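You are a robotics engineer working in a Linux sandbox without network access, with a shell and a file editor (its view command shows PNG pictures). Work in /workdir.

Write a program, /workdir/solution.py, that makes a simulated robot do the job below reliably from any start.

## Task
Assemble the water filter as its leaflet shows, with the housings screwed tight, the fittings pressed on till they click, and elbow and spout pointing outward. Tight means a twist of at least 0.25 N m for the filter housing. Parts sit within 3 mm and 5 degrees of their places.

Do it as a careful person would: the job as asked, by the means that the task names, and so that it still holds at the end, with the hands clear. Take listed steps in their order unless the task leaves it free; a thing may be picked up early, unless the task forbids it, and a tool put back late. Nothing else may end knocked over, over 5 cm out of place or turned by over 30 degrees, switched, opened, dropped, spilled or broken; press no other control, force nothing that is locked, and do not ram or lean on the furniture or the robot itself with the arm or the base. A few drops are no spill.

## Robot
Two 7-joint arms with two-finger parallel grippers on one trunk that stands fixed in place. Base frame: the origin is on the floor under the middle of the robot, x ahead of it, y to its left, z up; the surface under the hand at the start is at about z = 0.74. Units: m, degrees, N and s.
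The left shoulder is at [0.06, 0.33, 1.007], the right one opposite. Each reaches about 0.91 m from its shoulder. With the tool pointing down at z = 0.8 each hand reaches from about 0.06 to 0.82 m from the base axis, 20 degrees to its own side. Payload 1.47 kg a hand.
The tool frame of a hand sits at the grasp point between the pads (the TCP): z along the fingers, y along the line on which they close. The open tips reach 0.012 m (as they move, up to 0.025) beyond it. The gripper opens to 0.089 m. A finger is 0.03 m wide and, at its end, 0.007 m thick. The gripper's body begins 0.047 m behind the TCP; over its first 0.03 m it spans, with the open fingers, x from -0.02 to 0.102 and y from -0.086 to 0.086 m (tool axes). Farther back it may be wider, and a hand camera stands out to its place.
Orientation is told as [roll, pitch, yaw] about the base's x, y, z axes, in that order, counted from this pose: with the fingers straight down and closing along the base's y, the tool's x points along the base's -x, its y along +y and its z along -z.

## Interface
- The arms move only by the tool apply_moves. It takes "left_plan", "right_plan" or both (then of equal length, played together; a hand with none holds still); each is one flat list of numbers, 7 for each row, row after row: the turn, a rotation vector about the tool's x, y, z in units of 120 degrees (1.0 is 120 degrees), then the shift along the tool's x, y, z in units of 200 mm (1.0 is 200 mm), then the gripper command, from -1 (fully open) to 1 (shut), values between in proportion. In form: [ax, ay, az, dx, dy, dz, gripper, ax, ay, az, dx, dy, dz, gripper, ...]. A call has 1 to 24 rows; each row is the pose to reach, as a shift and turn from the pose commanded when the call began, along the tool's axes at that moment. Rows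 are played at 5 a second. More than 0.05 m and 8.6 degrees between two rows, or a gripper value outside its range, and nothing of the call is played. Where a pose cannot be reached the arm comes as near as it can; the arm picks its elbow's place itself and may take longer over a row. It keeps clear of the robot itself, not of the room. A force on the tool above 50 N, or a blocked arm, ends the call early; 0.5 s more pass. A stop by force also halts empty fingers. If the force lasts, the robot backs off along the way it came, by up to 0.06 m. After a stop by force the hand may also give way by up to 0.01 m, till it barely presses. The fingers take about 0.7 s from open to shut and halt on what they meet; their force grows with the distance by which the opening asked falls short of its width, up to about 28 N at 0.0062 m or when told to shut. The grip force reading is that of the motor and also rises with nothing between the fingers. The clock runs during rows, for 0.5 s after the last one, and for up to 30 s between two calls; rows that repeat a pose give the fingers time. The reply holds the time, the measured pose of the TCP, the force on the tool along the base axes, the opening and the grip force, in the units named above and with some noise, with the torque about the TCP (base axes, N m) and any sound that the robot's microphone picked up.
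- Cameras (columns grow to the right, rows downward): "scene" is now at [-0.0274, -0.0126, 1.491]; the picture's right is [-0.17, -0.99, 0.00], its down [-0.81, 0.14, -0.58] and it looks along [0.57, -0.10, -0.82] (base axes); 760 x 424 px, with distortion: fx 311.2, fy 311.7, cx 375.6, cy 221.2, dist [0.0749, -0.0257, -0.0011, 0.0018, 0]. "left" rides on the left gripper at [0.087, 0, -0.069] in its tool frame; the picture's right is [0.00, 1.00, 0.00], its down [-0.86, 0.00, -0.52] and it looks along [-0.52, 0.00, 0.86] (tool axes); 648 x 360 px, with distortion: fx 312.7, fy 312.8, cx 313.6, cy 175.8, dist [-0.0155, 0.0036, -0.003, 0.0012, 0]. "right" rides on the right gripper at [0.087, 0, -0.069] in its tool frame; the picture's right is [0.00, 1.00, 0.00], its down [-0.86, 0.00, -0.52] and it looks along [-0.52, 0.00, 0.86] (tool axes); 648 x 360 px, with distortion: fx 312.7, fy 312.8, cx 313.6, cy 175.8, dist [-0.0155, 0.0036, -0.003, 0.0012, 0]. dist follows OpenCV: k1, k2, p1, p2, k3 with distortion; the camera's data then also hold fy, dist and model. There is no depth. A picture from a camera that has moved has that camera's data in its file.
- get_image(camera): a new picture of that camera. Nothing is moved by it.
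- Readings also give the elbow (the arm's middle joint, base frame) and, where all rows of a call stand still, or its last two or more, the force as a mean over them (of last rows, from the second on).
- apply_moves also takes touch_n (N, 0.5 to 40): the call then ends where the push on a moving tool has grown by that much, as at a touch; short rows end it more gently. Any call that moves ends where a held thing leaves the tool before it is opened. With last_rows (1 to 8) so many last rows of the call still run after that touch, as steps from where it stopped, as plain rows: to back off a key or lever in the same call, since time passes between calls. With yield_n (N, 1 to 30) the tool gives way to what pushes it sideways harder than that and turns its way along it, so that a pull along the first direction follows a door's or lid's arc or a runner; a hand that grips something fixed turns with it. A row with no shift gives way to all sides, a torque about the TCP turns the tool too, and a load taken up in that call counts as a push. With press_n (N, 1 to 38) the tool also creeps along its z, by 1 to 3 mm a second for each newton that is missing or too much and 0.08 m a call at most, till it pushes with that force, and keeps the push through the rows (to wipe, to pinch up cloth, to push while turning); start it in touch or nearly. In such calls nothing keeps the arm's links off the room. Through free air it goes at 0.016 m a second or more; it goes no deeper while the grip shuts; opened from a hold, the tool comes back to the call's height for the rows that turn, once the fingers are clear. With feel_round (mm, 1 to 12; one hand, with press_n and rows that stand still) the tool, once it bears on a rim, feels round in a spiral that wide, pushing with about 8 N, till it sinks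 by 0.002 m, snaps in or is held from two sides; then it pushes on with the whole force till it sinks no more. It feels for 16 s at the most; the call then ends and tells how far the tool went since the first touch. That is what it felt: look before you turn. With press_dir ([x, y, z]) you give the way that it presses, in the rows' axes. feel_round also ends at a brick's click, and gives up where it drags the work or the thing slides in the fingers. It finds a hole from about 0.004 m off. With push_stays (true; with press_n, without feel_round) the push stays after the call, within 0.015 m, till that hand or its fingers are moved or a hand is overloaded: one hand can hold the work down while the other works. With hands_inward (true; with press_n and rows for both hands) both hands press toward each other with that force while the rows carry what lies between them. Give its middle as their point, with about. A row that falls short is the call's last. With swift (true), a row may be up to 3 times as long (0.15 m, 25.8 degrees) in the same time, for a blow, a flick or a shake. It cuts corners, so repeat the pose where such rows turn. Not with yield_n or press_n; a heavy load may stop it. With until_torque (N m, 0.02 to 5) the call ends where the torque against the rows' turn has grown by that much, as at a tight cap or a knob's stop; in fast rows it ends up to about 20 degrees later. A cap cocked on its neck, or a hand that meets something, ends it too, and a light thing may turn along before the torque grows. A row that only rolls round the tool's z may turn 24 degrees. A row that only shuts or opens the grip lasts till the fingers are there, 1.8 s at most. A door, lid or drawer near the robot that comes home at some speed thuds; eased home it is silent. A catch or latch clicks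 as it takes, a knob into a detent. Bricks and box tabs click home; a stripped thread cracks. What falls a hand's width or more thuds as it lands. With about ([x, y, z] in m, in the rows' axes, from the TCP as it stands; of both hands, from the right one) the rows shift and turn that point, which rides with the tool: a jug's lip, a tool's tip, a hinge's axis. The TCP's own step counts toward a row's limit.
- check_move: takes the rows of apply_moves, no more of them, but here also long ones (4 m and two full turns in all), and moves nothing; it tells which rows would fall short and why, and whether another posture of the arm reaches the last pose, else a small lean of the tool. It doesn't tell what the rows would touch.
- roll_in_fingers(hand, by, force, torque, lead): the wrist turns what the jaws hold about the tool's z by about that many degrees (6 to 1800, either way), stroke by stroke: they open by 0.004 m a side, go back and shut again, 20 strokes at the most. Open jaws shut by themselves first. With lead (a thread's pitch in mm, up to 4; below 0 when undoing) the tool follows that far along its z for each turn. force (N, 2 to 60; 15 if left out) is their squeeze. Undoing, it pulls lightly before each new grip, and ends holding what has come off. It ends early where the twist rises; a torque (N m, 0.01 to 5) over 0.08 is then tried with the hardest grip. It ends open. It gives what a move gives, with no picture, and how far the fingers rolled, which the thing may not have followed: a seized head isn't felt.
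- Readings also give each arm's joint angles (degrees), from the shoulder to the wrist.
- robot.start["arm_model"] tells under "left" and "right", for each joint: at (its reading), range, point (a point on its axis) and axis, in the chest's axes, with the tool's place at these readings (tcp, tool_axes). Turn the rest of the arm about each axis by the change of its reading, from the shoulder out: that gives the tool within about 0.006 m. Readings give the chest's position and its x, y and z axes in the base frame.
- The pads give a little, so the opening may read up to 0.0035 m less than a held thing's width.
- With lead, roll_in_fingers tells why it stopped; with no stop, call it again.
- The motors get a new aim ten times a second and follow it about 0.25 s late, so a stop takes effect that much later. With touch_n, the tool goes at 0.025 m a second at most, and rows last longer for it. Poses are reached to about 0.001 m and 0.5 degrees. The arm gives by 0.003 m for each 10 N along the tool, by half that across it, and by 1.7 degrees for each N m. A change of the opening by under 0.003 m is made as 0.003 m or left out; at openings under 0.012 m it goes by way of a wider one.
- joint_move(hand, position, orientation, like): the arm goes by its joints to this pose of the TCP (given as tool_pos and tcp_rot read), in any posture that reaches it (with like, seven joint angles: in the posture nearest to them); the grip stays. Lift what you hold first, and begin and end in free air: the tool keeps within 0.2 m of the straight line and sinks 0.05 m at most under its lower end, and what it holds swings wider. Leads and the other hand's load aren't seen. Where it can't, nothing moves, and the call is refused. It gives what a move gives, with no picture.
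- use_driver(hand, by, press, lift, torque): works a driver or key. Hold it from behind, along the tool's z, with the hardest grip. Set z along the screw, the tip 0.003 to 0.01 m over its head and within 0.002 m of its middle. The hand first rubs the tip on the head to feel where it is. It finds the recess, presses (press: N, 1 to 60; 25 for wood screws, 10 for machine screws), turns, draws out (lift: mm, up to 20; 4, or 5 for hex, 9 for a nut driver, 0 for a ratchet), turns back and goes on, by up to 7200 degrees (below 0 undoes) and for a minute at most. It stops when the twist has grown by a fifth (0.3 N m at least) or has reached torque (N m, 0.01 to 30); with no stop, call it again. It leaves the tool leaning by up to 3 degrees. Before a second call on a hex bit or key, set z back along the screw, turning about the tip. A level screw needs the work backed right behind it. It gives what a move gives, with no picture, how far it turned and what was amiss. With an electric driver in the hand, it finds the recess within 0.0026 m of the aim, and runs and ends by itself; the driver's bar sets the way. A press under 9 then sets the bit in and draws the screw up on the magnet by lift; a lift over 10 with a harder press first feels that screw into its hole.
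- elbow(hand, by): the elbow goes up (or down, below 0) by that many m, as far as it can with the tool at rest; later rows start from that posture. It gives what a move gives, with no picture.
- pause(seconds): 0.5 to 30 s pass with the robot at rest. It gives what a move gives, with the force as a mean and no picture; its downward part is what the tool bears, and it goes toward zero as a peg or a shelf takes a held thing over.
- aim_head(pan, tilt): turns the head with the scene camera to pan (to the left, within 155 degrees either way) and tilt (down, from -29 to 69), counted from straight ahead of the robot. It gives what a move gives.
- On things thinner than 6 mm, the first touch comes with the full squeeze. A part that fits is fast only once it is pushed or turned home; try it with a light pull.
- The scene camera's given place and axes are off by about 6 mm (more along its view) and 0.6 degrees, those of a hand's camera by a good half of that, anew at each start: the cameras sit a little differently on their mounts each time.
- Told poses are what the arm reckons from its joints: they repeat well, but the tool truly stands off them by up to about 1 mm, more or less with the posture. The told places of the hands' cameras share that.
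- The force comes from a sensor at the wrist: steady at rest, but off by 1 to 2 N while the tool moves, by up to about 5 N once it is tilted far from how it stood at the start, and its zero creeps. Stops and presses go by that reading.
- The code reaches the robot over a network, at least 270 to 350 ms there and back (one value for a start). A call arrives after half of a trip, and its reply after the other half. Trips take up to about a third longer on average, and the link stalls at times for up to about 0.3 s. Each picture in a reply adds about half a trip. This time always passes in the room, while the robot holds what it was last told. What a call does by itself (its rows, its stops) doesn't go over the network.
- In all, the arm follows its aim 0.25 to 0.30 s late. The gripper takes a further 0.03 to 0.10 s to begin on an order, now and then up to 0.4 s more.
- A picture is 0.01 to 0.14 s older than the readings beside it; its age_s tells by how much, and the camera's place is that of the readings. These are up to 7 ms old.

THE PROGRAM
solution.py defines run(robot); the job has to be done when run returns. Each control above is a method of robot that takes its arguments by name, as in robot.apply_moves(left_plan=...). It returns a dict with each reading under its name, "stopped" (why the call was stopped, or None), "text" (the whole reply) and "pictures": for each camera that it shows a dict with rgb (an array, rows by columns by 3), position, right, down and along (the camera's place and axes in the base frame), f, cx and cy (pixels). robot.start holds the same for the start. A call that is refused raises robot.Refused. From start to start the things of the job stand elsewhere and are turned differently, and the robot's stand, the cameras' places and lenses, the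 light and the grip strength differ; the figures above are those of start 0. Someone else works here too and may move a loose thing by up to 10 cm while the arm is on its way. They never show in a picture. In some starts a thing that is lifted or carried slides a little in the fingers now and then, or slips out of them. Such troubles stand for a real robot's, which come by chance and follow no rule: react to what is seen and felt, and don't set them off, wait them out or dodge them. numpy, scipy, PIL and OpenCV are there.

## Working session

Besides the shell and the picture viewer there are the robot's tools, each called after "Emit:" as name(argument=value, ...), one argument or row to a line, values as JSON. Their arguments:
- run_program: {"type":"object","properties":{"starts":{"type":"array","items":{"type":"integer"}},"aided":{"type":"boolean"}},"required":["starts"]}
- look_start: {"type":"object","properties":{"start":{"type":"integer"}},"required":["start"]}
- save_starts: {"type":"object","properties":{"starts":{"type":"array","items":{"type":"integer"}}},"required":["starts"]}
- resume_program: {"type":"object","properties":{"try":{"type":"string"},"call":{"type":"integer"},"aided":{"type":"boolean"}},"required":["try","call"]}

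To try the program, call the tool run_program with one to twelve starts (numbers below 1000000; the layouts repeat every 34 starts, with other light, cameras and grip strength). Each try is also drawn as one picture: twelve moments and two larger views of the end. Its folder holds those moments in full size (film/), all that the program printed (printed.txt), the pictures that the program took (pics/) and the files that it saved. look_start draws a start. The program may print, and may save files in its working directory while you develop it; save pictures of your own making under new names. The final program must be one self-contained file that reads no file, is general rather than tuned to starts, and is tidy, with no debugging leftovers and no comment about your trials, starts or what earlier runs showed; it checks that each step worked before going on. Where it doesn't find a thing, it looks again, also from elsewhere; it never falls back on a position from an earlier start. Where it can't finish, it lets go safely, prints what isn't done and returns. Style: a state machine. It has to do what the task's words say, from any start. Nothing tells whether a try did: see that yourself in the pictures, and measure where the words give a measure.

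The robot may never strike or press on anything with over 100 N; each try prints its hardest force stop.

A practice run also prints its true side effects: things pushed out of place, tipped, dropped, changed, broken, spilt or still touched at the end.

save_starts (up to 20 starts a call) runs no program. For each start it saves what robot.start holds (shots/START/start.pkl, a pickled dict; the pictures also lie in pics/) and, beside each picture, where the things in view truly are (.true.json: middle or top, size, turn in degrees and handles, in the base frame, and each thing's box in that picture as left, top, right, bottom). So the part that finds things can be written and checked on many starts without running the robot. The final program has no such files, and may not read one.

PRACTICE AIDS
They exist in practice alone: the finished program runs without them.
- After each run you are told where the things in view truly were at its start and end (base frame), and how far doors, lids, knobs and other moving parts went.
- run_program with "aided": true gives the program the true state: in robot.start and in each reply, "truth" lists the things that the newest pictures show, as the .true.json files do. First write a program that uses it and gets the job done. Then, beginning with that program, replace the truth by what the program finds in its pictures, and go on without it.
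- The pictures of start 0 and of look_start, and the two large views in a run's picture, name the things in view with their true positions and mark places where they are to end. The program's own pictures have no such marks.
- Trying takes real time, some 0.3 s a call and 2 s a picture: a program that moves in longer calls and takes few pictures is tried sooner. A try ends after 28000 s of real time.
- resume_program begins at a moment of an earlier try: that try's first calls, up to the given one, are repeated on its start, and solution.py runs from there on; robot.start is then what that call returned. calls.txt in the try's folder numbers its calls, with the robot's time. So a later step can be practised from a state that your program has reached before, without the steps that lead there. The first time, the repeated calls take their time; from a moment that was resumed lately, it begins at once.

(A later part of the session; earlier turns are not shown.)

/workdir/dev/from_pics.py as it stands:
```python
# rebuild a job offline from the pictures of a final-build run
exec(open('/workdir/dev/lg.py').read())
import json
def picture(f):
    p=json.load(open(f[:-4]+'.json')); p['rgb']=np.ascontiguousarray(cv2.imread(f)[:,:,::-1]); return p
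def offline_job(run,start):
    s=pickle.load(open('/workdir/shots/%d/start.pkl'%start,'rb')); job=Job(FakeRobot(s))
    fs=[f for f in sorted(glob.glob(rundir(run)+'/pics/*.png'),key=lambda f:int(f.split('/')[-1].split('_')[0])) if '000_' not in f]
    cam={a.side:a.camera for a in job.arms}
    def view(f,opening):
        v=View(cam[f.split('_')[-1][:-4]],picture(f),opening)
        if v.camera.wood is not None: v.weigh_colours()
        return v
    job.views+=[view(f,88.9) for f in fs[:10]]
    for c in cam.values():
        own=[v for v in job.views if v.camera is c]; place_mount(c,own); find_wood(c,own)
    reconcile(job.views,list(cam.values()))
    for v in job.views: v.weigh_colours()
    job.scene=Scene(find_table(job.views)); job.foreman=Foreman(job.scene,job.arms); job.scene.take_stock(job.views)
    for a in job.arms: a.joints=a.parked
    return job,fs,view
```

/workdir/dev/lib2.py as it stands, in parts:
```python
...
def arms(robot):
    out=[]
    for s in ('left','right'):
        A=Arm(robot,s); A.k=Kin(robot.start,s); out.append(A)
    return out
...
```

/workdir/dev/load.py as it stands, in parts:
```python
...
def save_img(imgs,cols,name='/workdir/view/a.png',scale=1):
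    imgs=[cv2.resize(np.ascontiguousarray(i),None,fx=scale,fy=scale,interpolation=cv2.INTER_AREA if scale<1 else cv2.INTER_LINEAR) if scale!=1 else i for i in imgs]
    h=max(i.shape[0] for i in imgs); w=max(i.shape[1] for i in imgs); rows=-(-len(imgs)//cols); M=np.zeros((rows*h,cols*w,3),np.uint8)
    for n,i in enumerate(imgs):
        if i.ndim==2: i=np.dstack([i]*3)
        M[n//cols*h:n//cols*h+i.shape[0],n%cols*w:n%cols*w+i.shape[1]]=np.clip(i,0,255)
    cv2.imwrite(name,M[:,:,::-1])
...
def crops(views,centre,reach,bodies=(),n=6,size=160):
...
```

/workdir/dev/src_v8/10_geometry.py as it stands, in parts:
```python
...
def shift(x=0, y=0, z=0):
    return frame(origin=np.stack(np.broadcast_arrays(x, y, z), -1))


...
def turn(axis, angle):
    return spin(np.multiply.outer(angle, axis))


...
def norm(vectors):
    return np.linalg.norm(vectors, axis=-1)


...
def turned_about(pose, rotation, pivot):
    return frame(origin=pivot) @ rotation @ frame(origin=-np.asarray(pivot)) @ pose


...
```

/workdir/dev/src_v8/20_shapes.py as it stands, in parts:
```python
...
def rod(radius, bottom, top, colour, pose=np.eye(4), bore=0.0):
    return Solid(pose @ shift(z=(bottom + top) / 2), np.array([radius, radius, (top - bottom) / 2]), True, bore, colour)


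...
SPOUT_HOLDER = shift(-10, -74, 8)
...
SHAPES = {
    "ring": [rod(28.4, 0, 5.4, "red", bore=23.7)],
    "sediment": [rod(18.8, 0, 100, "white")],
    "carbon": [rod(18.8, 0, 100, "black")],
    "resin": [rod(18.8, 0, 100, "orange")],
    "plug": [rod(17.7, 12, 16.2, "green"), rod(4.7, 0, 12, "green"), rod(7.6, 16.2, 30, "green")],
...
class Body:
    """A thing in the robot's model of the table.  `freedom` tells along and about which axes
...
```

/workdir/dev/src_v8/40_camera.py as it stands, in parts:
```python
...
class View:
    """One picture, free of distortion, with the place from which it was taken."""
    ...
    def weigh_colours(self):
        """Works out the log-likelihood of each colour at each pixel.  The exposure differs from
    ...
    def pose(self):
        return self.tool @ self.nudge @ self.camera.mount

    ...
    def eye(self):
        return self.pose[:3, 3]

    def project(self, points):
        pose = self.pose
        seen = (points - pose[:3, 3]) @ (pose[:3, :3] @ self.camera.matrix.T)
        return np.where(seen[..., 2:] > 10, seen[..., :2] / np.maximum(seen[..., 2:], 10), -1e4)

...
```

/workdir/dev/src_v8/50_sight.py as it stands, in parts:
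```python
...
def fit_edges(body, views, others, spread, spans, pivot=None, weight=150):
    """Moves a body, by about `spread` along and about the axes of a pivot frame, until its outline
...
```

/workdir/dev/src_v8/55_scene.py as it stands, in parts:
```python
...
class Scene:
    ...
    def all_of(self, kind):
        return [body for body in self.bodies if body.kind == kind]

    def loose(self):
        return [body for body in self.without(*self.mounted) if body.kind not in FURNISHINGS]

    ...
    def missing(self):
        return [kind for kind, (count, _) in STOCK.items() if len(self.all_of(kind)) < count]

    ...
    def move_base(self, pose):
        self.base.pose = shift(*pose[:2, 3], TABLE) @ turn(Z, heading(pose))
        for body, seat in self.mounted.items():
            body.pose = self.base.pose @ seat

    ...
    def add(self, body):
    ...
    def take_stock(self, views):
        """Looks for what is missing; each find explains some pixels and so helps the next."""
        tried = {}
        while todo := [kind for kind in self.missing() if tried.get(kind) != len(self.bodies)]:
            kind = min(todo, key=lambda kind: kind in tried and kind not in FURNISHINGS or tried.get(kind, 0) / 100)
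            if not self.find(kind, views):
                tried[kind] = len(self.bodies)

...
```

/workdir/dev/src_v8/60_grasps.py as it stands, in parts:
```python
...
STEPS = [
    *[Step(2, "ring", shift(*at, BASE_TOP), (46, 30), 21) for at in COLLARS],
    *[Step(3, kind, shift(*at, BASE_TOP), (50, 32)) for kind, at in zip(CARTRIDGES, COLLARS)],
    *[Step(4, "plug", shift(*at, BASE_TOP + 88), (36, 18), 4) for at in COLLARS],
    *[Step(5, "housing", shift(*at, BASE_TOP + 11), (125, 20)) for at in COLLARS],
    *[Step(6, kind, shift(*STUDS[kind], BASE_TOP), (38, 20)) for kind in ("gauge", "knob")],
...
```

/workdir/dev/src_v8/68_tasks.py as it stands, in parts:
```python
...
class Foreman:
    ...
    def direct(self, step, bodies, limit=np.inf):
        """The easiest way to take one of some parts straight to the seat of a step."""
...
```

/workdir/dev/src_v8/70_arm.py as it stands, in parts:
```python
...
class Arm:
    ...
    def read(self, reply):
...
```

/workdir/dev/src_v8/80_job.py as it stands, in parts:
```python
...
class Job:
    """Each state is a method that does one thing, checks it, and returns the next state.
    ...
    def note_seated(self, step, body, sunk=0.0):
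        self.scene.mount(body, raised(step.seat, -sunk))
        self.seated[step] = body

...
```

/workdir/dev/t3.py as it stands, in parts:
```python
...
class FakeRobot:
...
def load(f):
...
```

View /workdir/view/a.png

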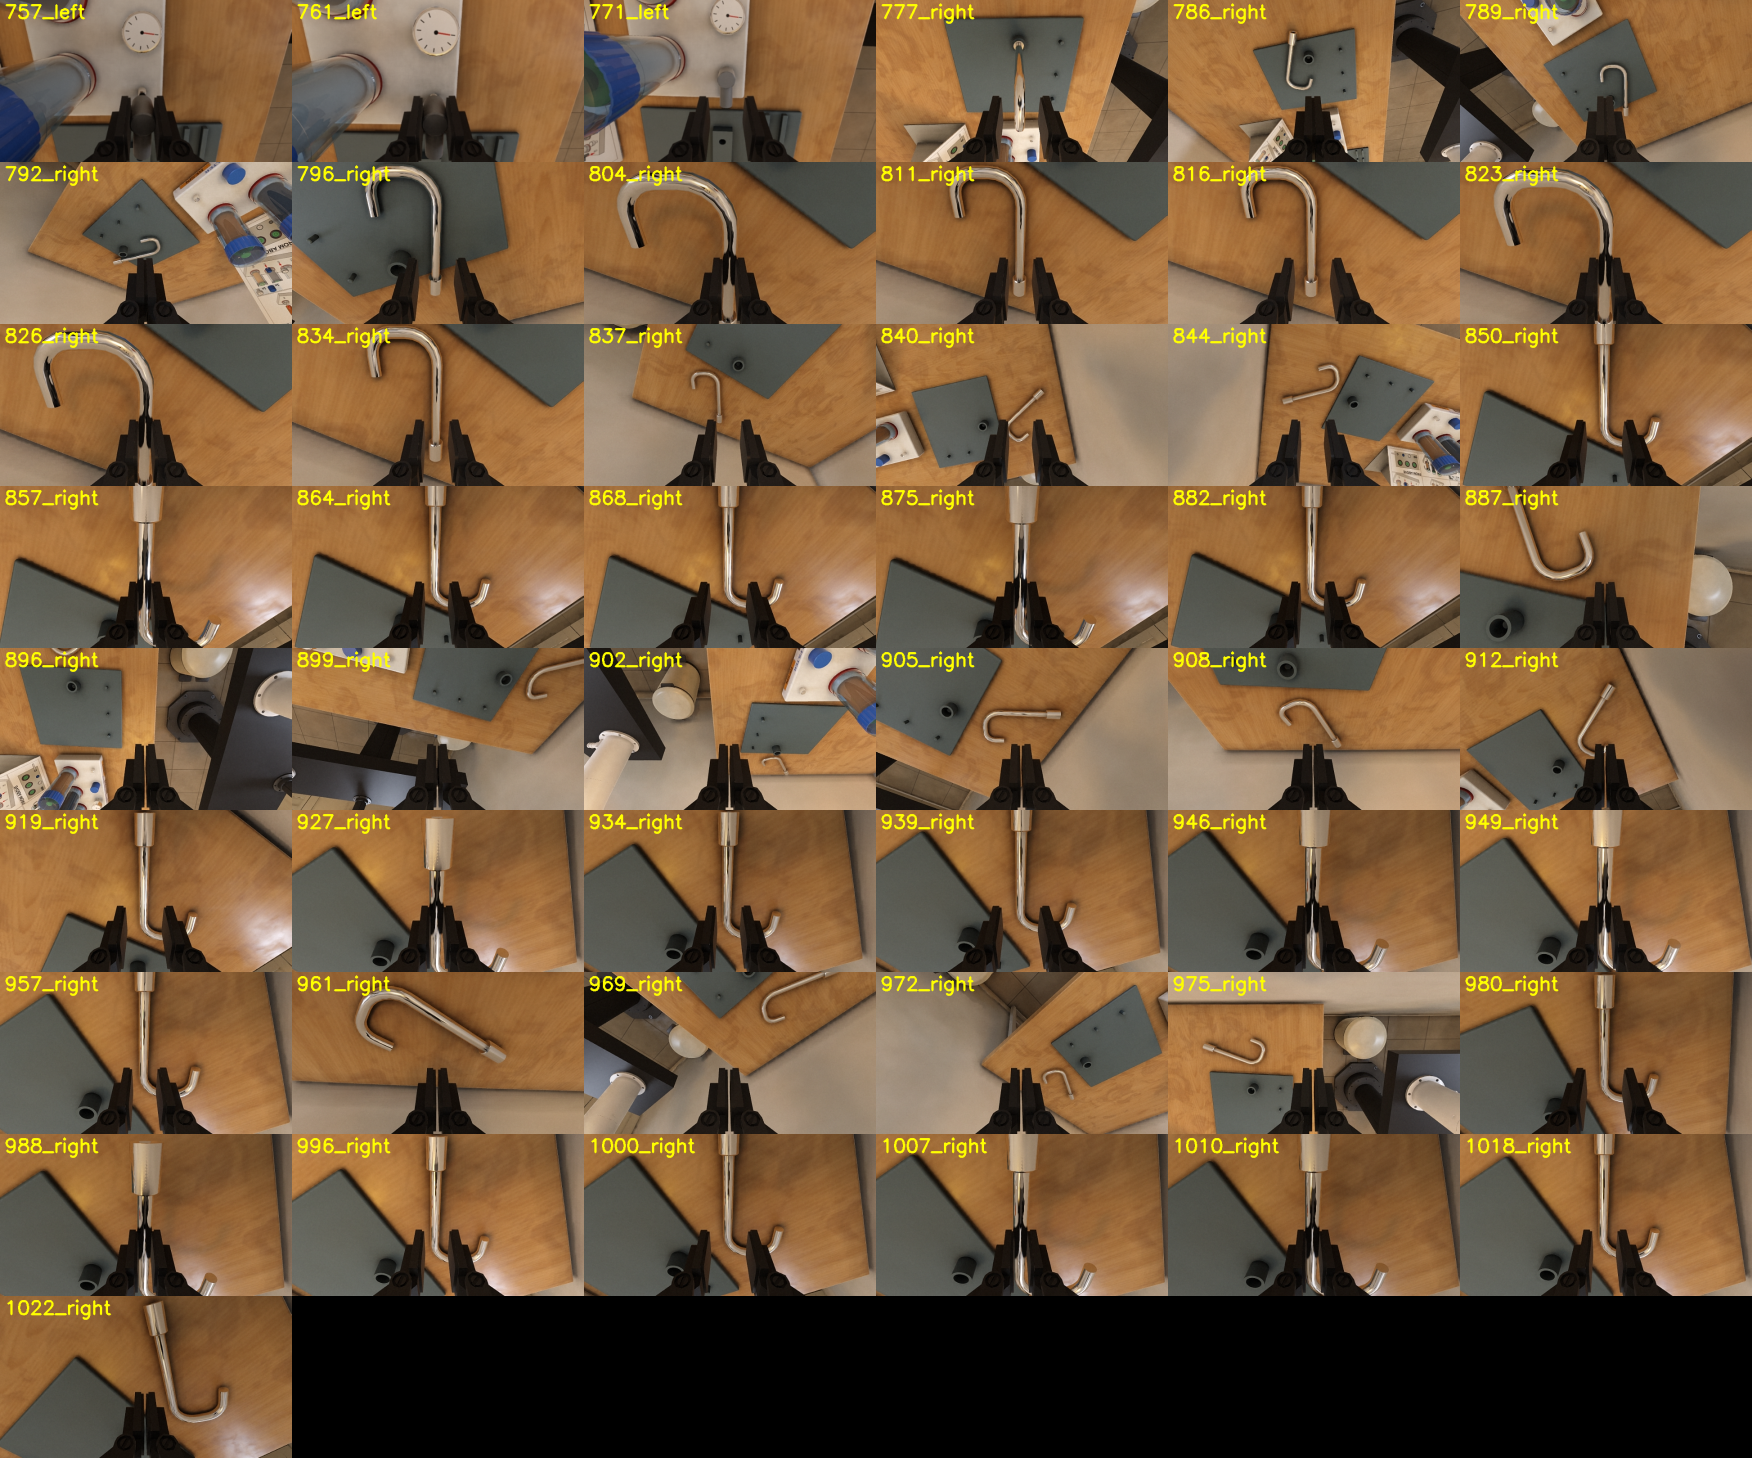

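```bash
cd /workdir; export OMP_NUM_THREADS=1 OPENBLAS_NUM_THREADS=1; cat > /tmp/a.py <<'E'
exec(open('/workdir/dev/from_pics.py').read())
job,fs,view=offline_job('034_start237',237)
sc=job.scene
print(sc.missing())
for b in sc.loose(): sc.bodies.remove(b)
sc.move_base(shift(651,12,740)@turn(Z,-90))
for st in STEPS[:-1]:
    b=Body(st.kind,np.eye(4)); sc.bodies.append(b); job.note_seated(st,b,6*(st.kind=='housing')); job.secured.add(b)
F={int(f.split('/')[-1].split('_')[0]):f for f in fs}
vs=[view(F[i],0) for i in (786,789,792)]
sc.take_stock(vs); print(sc.missing())
sp=sc.all_of('spout')[0]; print(sp.pose, sc.all_of('spout board')[0].pose)
job.views=[]
pickle.dump((sc,[(a.camera.mount,a.camera.wood) for a in job.arms]),open('/tmp/j237.pkl','wb'))
st=STEPS[-1]
t=time.time(); print('direct',job.foreman.direct(st,[sp]),time.time()-t)
p0=sp.pose
sp.pose=turned_about(p0,turn(p0[:3,2],180),sp.centre)@np.eye(4); sp.pose=shift(0,120,5)@sp.pose
d=job.foreman.direct(st,[sp]); print('other side up',d and d.plan.cost)
board=sc.all_of('spout board')[0]
hold=(board.pose@SPOUT_HOLDER)[:3,3]
ims=[]
for i in (887,927,934,939,946,949,957,796):
    v=view(F[i],30); ims+=crops([v],hold+12*Z,22,[Body('x',board.pose,[SHAPES['spout board'][1]])],1,320)
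save_img(ims,4)
E
python /tmp/a.py
```

```text
['resin', 'housing']
[]
[[  -0.9   -0.     0.4  640.8]
 [   0.4    0.     0.9 -426.8]
 [  -0.     1.    -0.   758.9]
 [   0.     0.     0.     1. ]] [[   1.     0.     0.   636.4]
 [  -0.     1.     0.  -280.7]
 [   0.     0.     1.   740. ]
 [   0.     0.     0.     1. ]]
direct None 12.838663578033447
other side up 15.387964532967128
```

View /workdir/view/a.png

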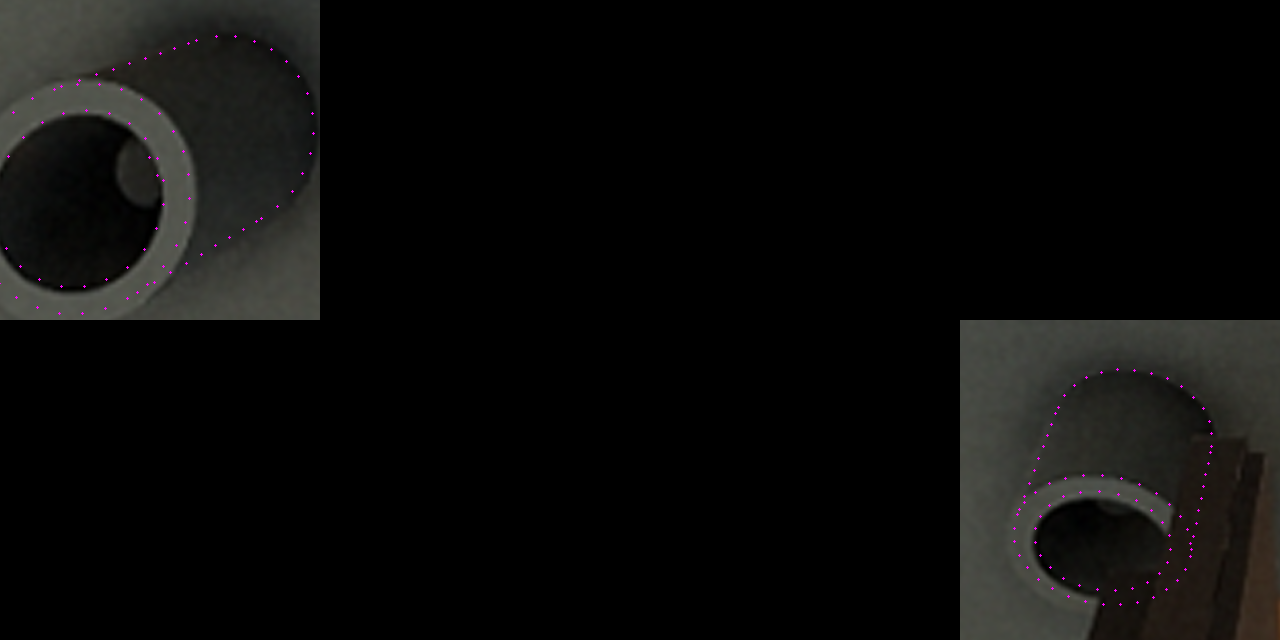

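```bash
cd /workdir; export OMP_NUM_THREADS=1 OPENBLAS_NUM_THREADS=1; cat > /tmp/a.py <<'E'
exec(open('/workdir/dev/from_pics.py').read())
s=pickle.load(open('/workdir/shots/237/start.pkl','rb')); job=Job(FakeRobot(s))
sc,cams=pickle.load(open('/tmp/j237.pkl','rb'))
for a,(m,w) in zip(job.arms,cams): a.camera.mount,a.camera.wood=m,w
def view(i,o,side='right'):
    v=View(job.arms[side=='right'].camera,picture('runs/034_start237/pics/%03d_%s.png'%(i,side)),o); v.weigh_colours(); return v
board=sc.all_of('spout board')[0]
ids=(887,927,934,939,946,949,957,796,988,996,1007,1010,837,840,844,905,908,896)
vs=[view(i,2) for i in ids]
np.set_printoptions(precision=2)
best=[]
for R in (13,13.3,13.6,13.9,14.2):
  for r in (9.8,10.1,10.4,10.7,11):
    sup=[]
    for v in vs[:12]:
        b=Body('x',board.pose@SPOUT_HOLDER,[rod(R,0,26,'teal',bore=r)])
        sup.append(fit_edges(b,[v],[],np.array([3,3,1,.2,.2,.01]),(9,4,2,2)))
    print(R,r,np.round(np.mean(sup),3))
E
python /tmp/a.py
```

```text
13 9.8 0.555
13 10.1 0.506
13 10.4 0.467
13 10.7 0.459
13 11 0.457
13.3 9.8 0.734
13.3 10.1 0.694
13.3 10.4 0.603
13.3 10.7 0.568
13.3 11 0.546
13.6 9.8 0.766
13.6 10.1 0.763
13.6 10.4 0.64
13.6 10.7 0.599
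13.6 11 0.58
13.9 9.8 0.757
13.9 10.1 0.759
13.9 10.4 0.734
13.9 10.7 0.599
13.9 11 0.573
14.2 9.8 0.752
14.2 10.1 0.751
14.2 10.4 0.75
14.2 10.7 0.63
14.2 11 0.538
```

```bash
cd /workdir; export OMP_NUM_THREADS=1 OPENBLAS_NUM_THREADS=1; cat > /tmp/a.py <<'E'
exec(open('/workdir/dev/from_pics.py').read())
s=pickle.load(open('/workdir/shots/237/start.pkl','rb')); job=Job(FakeRobot(s))
sc,cams=pickle.load(open('/tmp/j237.pkl','rb'))
for a,(m,w) in zip(job.arms,cams): a.camera.mount,a.camera.wood=m,w
def view(i,o,side='right'):
    v=View(job.arms[side=='right'].camera,picture('runs/034_start237/pics/%03d_%s.png'%(i,side)),o); v.weigh_colours(); return v
board=sc.all_of('spout board')[0]
hold=(board.pose@SPOUT_HOLDER)[:3,3]
ims=[]
for i in (777,887,927,939,949,957,786,837,844,905,908,896):
    v=view(i,2); c=hold+18*Z; u=v.project(c[None])[0]; size=360
    k=size/(2.4*22*312/norm(c-v.eye)); M=np.array([[k,0,size/2-k*u[0]],[0,k,size/2-k*u[1]]])
    im=cv2.warpAffine(v.rgb,M,(size,size),flags=cv2.INTER_CUBIC).astype(float)
    ims.append(255*(im/max(np.percentile(im,99),120))**0.6)
save_img(ims,4)
E
python /tmp/a.py
```

```text
(no output)
```

View /workdir/view/a.png

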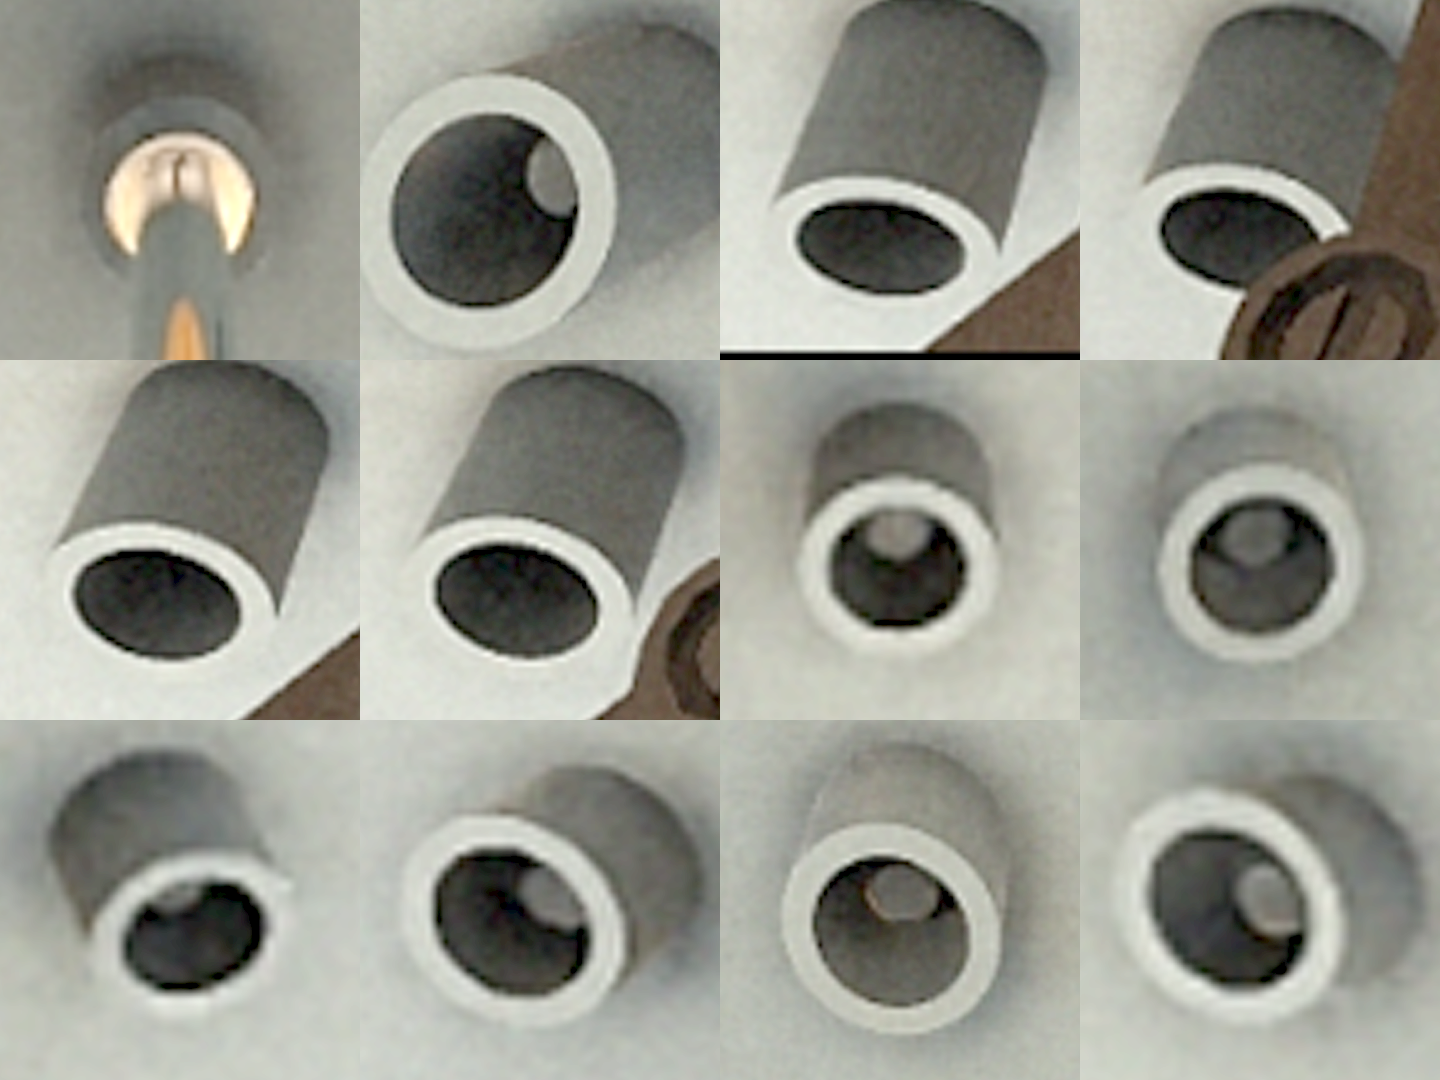

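```bash
cd /workdir; cat dev/ed.py; cat dev/wrap.py; cat dev/res.py; cat dev/drop.py; grep -n "\.step\b\|see_base\|on_base" src/*.py
```

```text
def sub(path, old, new, count=1):
    path='/workdir/'+path if not path.startswith('/') else path
    s=open(path).read()
    assert s.count(old)>=1, (path, old[:60])
    assert count!=1 or s.count(old)==1, (path, old[:60], s.count(old))
    open(path,'w').write(s.replace(old,new))
def between(path,a,b,new):
    path='/workdir/'+path if not path.startswith('/') else path
    s=open(path).read(); i=s.index(a); j=s.index(b,i) if b else len(s)
    open(path,'w').write(s[:i]+new+s[j:])


# ======== development wrapper (not part of the final program) ========
import pickle, time, io, os, sys, traceback, base64, zlib
np.set_printoptions(precision=1, suppress=True, linewidth=200)
DEV = dict(calls=0, t=0.0, log=[], snaps=[], pics=0, truth=None, notes=[])
T0 = time.time()
class Spy:
    def __init__(s, robot): s.r = robot; s.start = robot.start; s.Refused = robot.Refused; s.note('start', {}, robot.start)
    def note(s, n, kw, r):
        DEV['t'] = r.get('time_s', DEV['t'])
        if r.get('truth') is not None and n == 'get_image': DEV['truth'] = r['truth']
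        q = dict(r)
        if q.get('pictures'): q['pictures'] = {k: dict(p, rgb=cv2.imencode('.png', np.ascontiguousarray(p['rgb']), [cv2.IMWRITE_PNG_COMPRESSION, 1])[1]) for k, p in q['pictures'].items() if k != 'scene'}
        DEV['log'].append((n, kw, q))
        extra = [l[:150] for l in r.get('text', '').split('\n') if n not in ('get_image', 'start') and not l.startswith(('left_', 'right_', 'chest', 'head', 'time', 'left joints', 'right joints', 'stops so', 'truth', 'hardest'))]
        if extra: print('     !', DEV['calls'], n, {k: v for k, v in kw.items() if 'plan' not in k and k not in ('like', 'position', 'orientation', 'press_dir')}, [e.split('; the commanded')[0] for e in extra])
    def __getattr__(s, n):
        f = getattr(s.r, n)
        def g(**kw):
            try: r = f(**kw)
            except s.Refused as e:
                DEV['log'].append((n, kw, str(e))); print('     ! REFUSED', n, e); raise
            DEV['calls'] += 1; s.note(n, kw, r); return r
        return g
class _P(pickle.Pickler):
    def persistent_id(s, o):
        if isinstance(o, Spy): return ('robot',)
        if isinstance(o, View): return ('view', o.number, o.side, o.opening, o.camera, o.nudge)
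        if isinstance(o, Step): return ('step', STEPS.index(o))
        if isinstance(o, Body): return None
        if isinstance(o, np.ndarray) and o.size > 200:
            for k, v in SKINS.items():
                if o is v: return ('skin', k)
            if o.shape == (360, 648): return ('none',)
        if isinstance(o, list):
            for k, v in SHAPES.items():
                if o is v: return ('shape', k)
        if isinstance(o, type) and o.__module__ == Job.__module__ and o.__name__ in globals(): return ('class', o.__name__)
def snap(job):
    b = io.BytesIO(); _P(b, 2).dump(job); return b.getvalue()
def unsnap(data, robot, log=None):
    class U(pickle.Unpickler):
        def persistent_load(s, p):
            if p[0] == 'robot': return robot
            if p[0] == 'view': return ('VIEW',) + tuple(p[1:])
            if p[0] == 'step': return STEPS[p[1]]
            if p[0] == 'skin': return SKINS[p[1]]
            if p[0] == 'shape': return SHAPES[p[1]]
            if p[0] == 'class': return globals()[p[1]]
    job = U(io.BytesIO(data)).load()
    pics = job.lenses
    for arm in job.arms: arm.camera.maps = Camera(dict(pics[arm.side], rgb=np.zeros((360, 648, 3), np.uint8))).maps
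    views, job.views = job.views, []
    if log is not None:
        for _, number, side, opening, camera, *nudge in views:
            p = dict(log[number][2]['pictures'][side]); p['rgb'] = cv2.imdecode(p['rgb'], 1)
            v = View(camera, p, opening); v.number, v.side, v.nudge = number, side, (nudge or [np.eye(4)])[0]
            if camera.wood is not None: v.weigh_colours()
            job.views.append(v)
    return job
def _patch(owner, name):
    def deco(w):
        old = getattr(owner, name) if owner else globals()[name]
        @functools.wraps(old)
        def new(*a, **k): return w(old, *a, **k)
        setattr(owner, name, new) if owner else globals().__setitem__(name, new)
    return deco
@_patch(Arm, 'look')
def _(old, arm):
    v = old(arm); v.number, v.side = len(DEV['log']) - 1, arm.side; return v
def _state(name):
    @_patch(Job, name)
    def _(old, job):
        DEV['snaps'].append((name, DEV['calls'], len(DEV['log']), snap(job))); t = time.process_time()
        a, k = job.arm, job.task
        if name in ('reach', 'carry') and (name == 'reach' or k.plan.pick is None):
            print('== %s %s %s cost %.1f lean %s/%.0f w%.0f at %s tilt %.0f' % (k.arm.side, k.body.kind, 'step %d' % STEPS.index(k.step) if k.step else 'ASIDE %s tilt %.0f' % (k.goal[:3, 3], tilt(k.goal)), k.plan.cost,
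                  '%.0f' % (180 - tilt(k.plan.pick.tool)) if k.plan.pick else '-', 180 - tilt(k.plan.place.tool), k.plan.grasp.width, k.body.centre, tilt(k.body.pose)))
        extra = ''
        if name == 'decide' and job.scene.all_of('base') and job.open_steps() and job.open_steps()[0].stage > globals().get('LAST_STAGE', 9): return job.finish
        if name == 'decide' and (DEV['t'] > globals().get('CAP', 2600) or time.time() - T0 > globals().get('REAL_CAP', 3300)): DEV['notes'].append('CAP'); return job.finish
        if name == 'decide' and 'ON_DECIDE' in globals(): ON_DECIDE(job)
        if name == 'withdraw': extra = 'turned %.0f' % job.screwing.turned; DEV['notes'].append('T%.0f/%.2f' % (job.screwing.turned, a.torque[2]))
        if name in ('lay_down', 'give_up'): DEV['notes'].append(name)
        if name in ('press', 'release'): extra = 'height %.1f F %s' % (job.height(), a.force - job.idle_force)
        if name in ('carry', 'release'): extra += ' w %.1f' % a.width
        if name in ('hunt', 'give_up'): extra = 'missing %s' % job.scene.missing()
        print('%6.0f s call %d snap %d %s %s' % (DEV['t'], DEV['calls'], len(DEV['snaps']) - 1, name, extra))
        try: return old(job)
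        finally:
            if time.process_time() - t > 6: print('     cpu %.0f s' % (time.process_time() - t))
for _n in 'survey hunt inspect decide replan reach shove grasp carry align insert press release tamp check straddle stroke tighten withdraw recover lay_down give_up finish'.split(): _state(_n)
LAST = dict(support=0, match=0)
@_patch(None, 'fit_edges')
def _(old, body, *a, **k):
    before, c = body.pose, body.centre; s = old(body, *a, **k); LAST.setdefault('all', []).append(s); LAST.update(support=s, before=before, after=body.pose, shift=body.centre - c); return s
@_patch(None, 'sighting')
def _(old, *a, **k):
    o = old(*a, **k); LAST['match'] = o.match; return o
def _true(body):
    names = {'base': 'base', 'knob': 'knob', 'gauge': 'gauge'}
    c = [t for t in DEV['truth'] or [] if body.kind in t['name'] and 'centre' in t and not (body.kind != 'plug' and 'plug' in t['name'])]
    if not c: return ''
    t = min(c, key=lambda t: norm(1000 * np.array(t['centre']) - body.centre))
    return 'truth-est %s tilt %s/%.0f' % (1000 * np.array(t['centre']) - body.centre, t['tilt'], tilt(body.pose))
@_patch(Scene, 'confirm')
def _(old, scene, body, view, *a):
    LAST['all'] = []; before, c = body.pose, body.centre; r = old(scene, body, view, *a)
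    print('     confirm', body.kind, r, 'sup %.2f match %.2f' % (max(LAST['all']), LAST['match']), body.centre - c, rotation_vector(body.pose @ inverse(before)), _true(body)); return r
@_patch(Scene, 'sight_base')
def _(old, scene, view, seat, *but):
    LAST['support'] = -1; r = old(scene, view, seat, *but)
    if LAST['support'] < 0: print('     base not in view'); return r
    print('     base sup %.2f' % LAST['support'], ((LAST['after'] - LAST['before']) @ seat)[:3, 3], np.round(rotation_vector(LAST['after'] @ inverse(LAST['before'])), 2).tolist(), _true(scene.base)); return r
@_patch(Scene, 'sight_held')
def _(old, scene, view, tool, in_hand):
    LAST['all'] = []; r = old(scene, view, tool, in_hand); m = scene.held.middle
    print('     held sup', ' '.join('%.2f' % x for x in LAST['all']), 'SLID' if r[1] else '', *(['NONE'] if r[0] is None else [point_of(r[0], m) - point_of(in_hand, m), rotation_vector(r[0] @ inverse(in_hand)), _true(scene.held.at(tool @ r[0]))]), 'log', view.number); return r
@_patch(Scene, 'find')
def _(old, scene, kind, views):
    r = old(scene, kind, views)
    if not r or DEV['snaps'][-1][0] != 'survey': print('     find', kind, r, scene.bodies[-1].centre if r else np.ravel(scene.hints[kind]).astype(int), 'sup %.2f match %.2f' % (LAST['support'], LAST['match']), _true(scene.bodies[-1]) if r else '')
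    return r
@_patch(Arm, 'follow')
def _(old, arm, poses, **o):
    p = arm.pose; r = old(arm, poses, **o)
    if 'until_torque' in o or 'press_n' in o or DEV['snaps'][-1][0] == 'tighten': print('     %s' % {k: v for k, v in o.items() if k != 'press_dir'}, 'turned %.0f' % (90 - heading(arm.pose @ inverse(p) @ turn(Z, 90))), 'moved', arm.pose[:3, 3] - p[:3, 3], 'F', arm.force, 'Tz %.2f' % arm.torque[2], 'w %.1f' % arm.width)
    return r
@_patch(Planner, 'route')
def _(old, planner, goal, spheres, room, loaded):
    r = old(planner, goal, spheres, room, loaded)
    if r is None or len(r) > 1: print('     route room', room, None if r is None else len(r))
    return r
SEATS = {'sealing ring': [(x, 32, 778) for x in (-87, 0, 87)], 'sediment cartridge': [(-87, 32, 826)], 'carbon cartridge': [(0, 32, 826)], 'resin cartridge': [(87, 32, 826)],
         'cartridge plug': [(x, 32, 879) for x in (-87, 0, 87)], 'filter housing': [(x, 32, 843) for x in (-87, 0, 87)], 'pressure gauge': [(-40, -50, 793)], 'flow knob': [(35, -50, 788)], 'inlet elbow': [(-117, -50, 792)]}
def verdict(truth):
    base = [t for t in truth or [] if t['name'] == 'filter base']
    if not base: return 'no truth'
    B = shift(*(1000 * np.array(base[0]['centre'][:2])), 0) @ turn(Z, base[0]['yaw']); out = []
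    for name, seats in SEATS.items():
        P = [(point_of(inverse(B), 1000 * np.array(t['centre'])), t) for t in truth if t['name'] == name]
        for s in seats:
            d, t = min(((norm(p - s), t) for p, t in P), key=lambda x: x[0], default=(999, None))
            if d > 2.6 or min(t['tilt'], 180 - t['tilt']) > 3: out.append('%s %.0f' % (name.split()[0 if 'cartridge' in name[4:] else 1], d))
            elif 'elbow' in name: out.append('(elbow yaw %.0f)' % wrapped(t['yaw'] - base[0]['yaw'] - 180))
    return ' '.join(out)
def run(robot):
    t0 = time.time(); spy = Spy(robot); real_out, sys.stdout = sys.stdout, open('trace.txt', 'w', buffering=1); end = ''
    try:
        if 'RESUME' in globals():
            name, data = RESUME; job = unsnap(zlib.decompress(base64.b64decode(data)), spy); DEV['calls'] = RESUME_CALL
            for arm in job.arms:
                if arm.side + '_tcp_rot' in robot.start: arm.read(robot.start)
        else:
            name, job = 'survey', Job(spy)
            job.lenses = {k: {a: b for a, b in p.items() if a != 'rgb'} for k, p in robot.start['pictures'].items()}
            for v, a in zip(job.views, job.arms): v.number, v.side = 0, a.side
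        if 'TWEAK' in globals(): TWEAK(job)
        job.run(getattr(job, name))
        if robot.start.get('truth') is not None and 'LAST_STAGE' not in globals():
            end = verdict(robot.get_image(camera='scene').get('truth'))
    except Exception: traceback.print_exc(file=sys.stdout); end = 'CRASH ' + traceback.format_exc()[-300:]
    finally:
        print('VERDICT', end, DEV['notes']); sys.stdout.close(); sys.stdout = real_out; lines = open('trace.txt').read().split('\n')
        pickle.dump(DEV, open('dev.pkl', 'wb'))
        print('%d mishaps;' % sum(l.startswith('While') for l in lines), [l[:40] for l in lines if l.startswith(('Not done', 'The filter'))], [n for n in DEV['notes'] if n[:4] in ('FAIL', 'CAP')], end, 'real %.0f s, sim %.0f s' % (time.time() - t0, DEV['t']))
# res.py run snap [last_stage]: writes /tmp/resume.py, prints the call to resume at
exec(open('/workdir/dev/lg.py').read())
D=getrun(sys.argv[1]); name,calls,_,data=D['snaps'][int(sys.argv[2])]
open('/tmp/resume.py','w').write('\nRESUME = (%r, %r)\nRESUME_CALL = %d\n'%(name,base64.b64encode(zlib.compress(data)),calls)+('LAST_STAGE = %s\n'%sys.argv[3] if len(sys.argv)>3 else '')+'CAP = %d\n'%(max(q.get('time_s',0) for n,kw,q in D['log'][:_] if isinstance(q,dict))+900)+'def TWEAK(job): job.foreman.shoves = getattr(job.foreman, "shoves", Counter())\n')
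print(os.path.basename(rundir(sys.argv[1])),name,'call',calls)


# ======== practice only: parts are let fall on purpose, to try the recovery ========
CAP, REAL_CAP = 5000, 6000
_rng = np.random.default_rng(int(time.time() * 1000) % 2 ** 31)
DROPS = {STEPS[i] for i in (_rng.integers(0, 3), _rng.integers(3, 6), _rng.integers(6, 9), _rng.integers(9, 12), 12, 13, 14, 15)}
SKIPPED = set()
@_patch(Job, 'travel')
def _(old, job, arm, joints, opening=None):
    if DEV['snaps'][-1][0] != 'carry' or arm is not job.task.arm or job.task.step not in DROPS or not job.scene.held: return old(job, arm, joints, opening)
    if np.abs(arm.other.joints - arm.other.parked).max() > 25: old(job, arm.other, arm.other.parked)
    job.arm, job.way_out = arm, None
    st = Planner(job.scene, arm).stretches(joints, np.vstack([hand_balls(round(arm.width)), load_balls(job.scene.held.kind, job.in_hand)]), True)
    if st is None: return old(job, arm, joints, opening)
    DROPS.discard(job.task.step); nodes = [arm.joints] + [p for p, _ in st]
    way = np.vstack([np.linspace(a, b, 2 + int(np.abs(a - b).max() / 3))[1:] for a, b in zip(nodes, nodes[1:])])
    tools = arm.chain.forward(way)[0]; far = np.r_[0, np.cumsum(norm(np.diff(tools[:, :3, 3], axis=0)))]; k = int(np.searchsorted(far, _rng.uniform(0, far[-1])))
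    if k: arm.follow(tools[:k])
    print('DROP', job.scene.held.kind, 'at', arm.pose[:3, 3]); w = arm.width; arm.opening = round(w + 14)
    try: arm.follow(tools[k:k + 3])
    except Mishap: pass
    arm.rest(1); arm.set_opening(0); raise Mishap('DROPPED ' + job.scene.held.kind)
@_patch(Job, 'is_done')
def _(old, job, step): return step in SKIPPED or old(job, step)
@_patch(Job, 'straddle')
def _(old, job):
    job.secured.add(job.seated[next(filter(job.is_seated, job.open_steps()))]); return job.decide
@_patch(Job, 'give_up')
def _(old, job):
    nxt = old(job)
    if job.scene.held or job.mishaps >= MOST_MISHAPS or 'base' in job.scene.missing(): return nxt
    steps = job.open_steps(); note = 'FAIL %s missing %s snap %d' % ([s.kind for s in steps], job.scene.missing(), len(DEV['snaps']) - 1); print(note); DEV['notes'].append(note); SKIPPED.update(steps); job.rounds.clear()
    for kind in job.scene.missing(): STOCK[kind] = (len(job.scene.all_of(kind)), STOCK[kind][1])
    return job.decide
for _n in ('straddle', 'give_up'): getattr(Job, _n).__name__ = _n
SEATS['filter housing'] = [(x, 32, 849) for x in (-87, 0, 87)]
src/68_tasks.py:16:        self.slack = self.step.slack if self.step else rest_slack(self.body.kind)
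src/68_tasks.py:17:        self.stops = self.step.stops if self.step else (LIFT + self.slack,)
src/80_job.py:123:    def see_base(self, view, step, *but):
src/80_job.py:191:                self.see_base(view, step)
src/80_job.py:265:        step = self.task.step if self.scene.all_of("base") else None
src/80_job.py:340:    def sight(self, on_base):
src/80_job.py:349:        if task.step:
src/80_job.py:350:            task.goal = self.see_base(view, task.step, task.body) @ on_base
src/80_job.py:359:        on_base = task.step and inverse(self.scene.base.pose) @ task.goal
src/80_job.py:366:                self.sight(on_base)
src/80_job.py:380:        if arm.feel(self.tool_at(-3), 4, 1.6 if task.step else 5):
src/80_job.py:381:            arm.feel(self.tool_at(-9 if task.step else -25), 4)
src/80_job.py:383:        if task.step and self.height() > caught:
src/80_job.py:386:        if task.step and not -6 < self.height() < caught:
src/80_job.py:388:        return self.press if task.step and task.body.kind in FITTINGS else self.release
src/80_job.py:409:        if task.step:
src/80_job.py:410:            self.note_seated(task.step, task.body)
src/80_job.py:414:        return self.decide if task.step and task.body.kind == "housing" else self.check
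src/80_job.py:421:        on_base, self.way_out, self.views = inverse(self.scene.base.pose) @ task.plan.place.tool, arm.pose, []
src/80_job.py:422:        tool = self.see_base(arm.look(), task.step) @ on_base
src/80_job.py:429:        self.note_seated(task.step, task.body)
src/80_job.py:436:        if task.step:
src/80_job.py:437:            self.see_base(view, task.step, task.body)
src/80_job.py:439:        if task.step and body.kind == "ring":
src/80_job.py:442:            seen = self.scene.confirm(body, view, FREE if task.step else body.freedom * (1, 1, 0.25, 0.3, 0.3, 1))
src/80_job.py:443:        stayed = norm(body.centre - centre) < (4 if task.step else 10) and angle_between(body.pose[:3, 2], goal[:3, 2]) < 8
src/80_job.py:449:        elif task.step:
src/80_job.py:450:            self.note_seated(task.step, body)
src/80_job.py:465:        self.see_base(arm.look(), step)
src/80_job.py:482:            self.lose(self.seated[self.screwing.step])
src/80_job.py:488:        room = max(0, screwing.foot[2, 3] - TABLE - screwing.step.seat[2, 3] + THREAD_DEPTH)
src/80_job.py:528:        arm, step = self.arm, self.screwing.step
src/80_job.py:534:        self.see_base(arm.look(), step)
```

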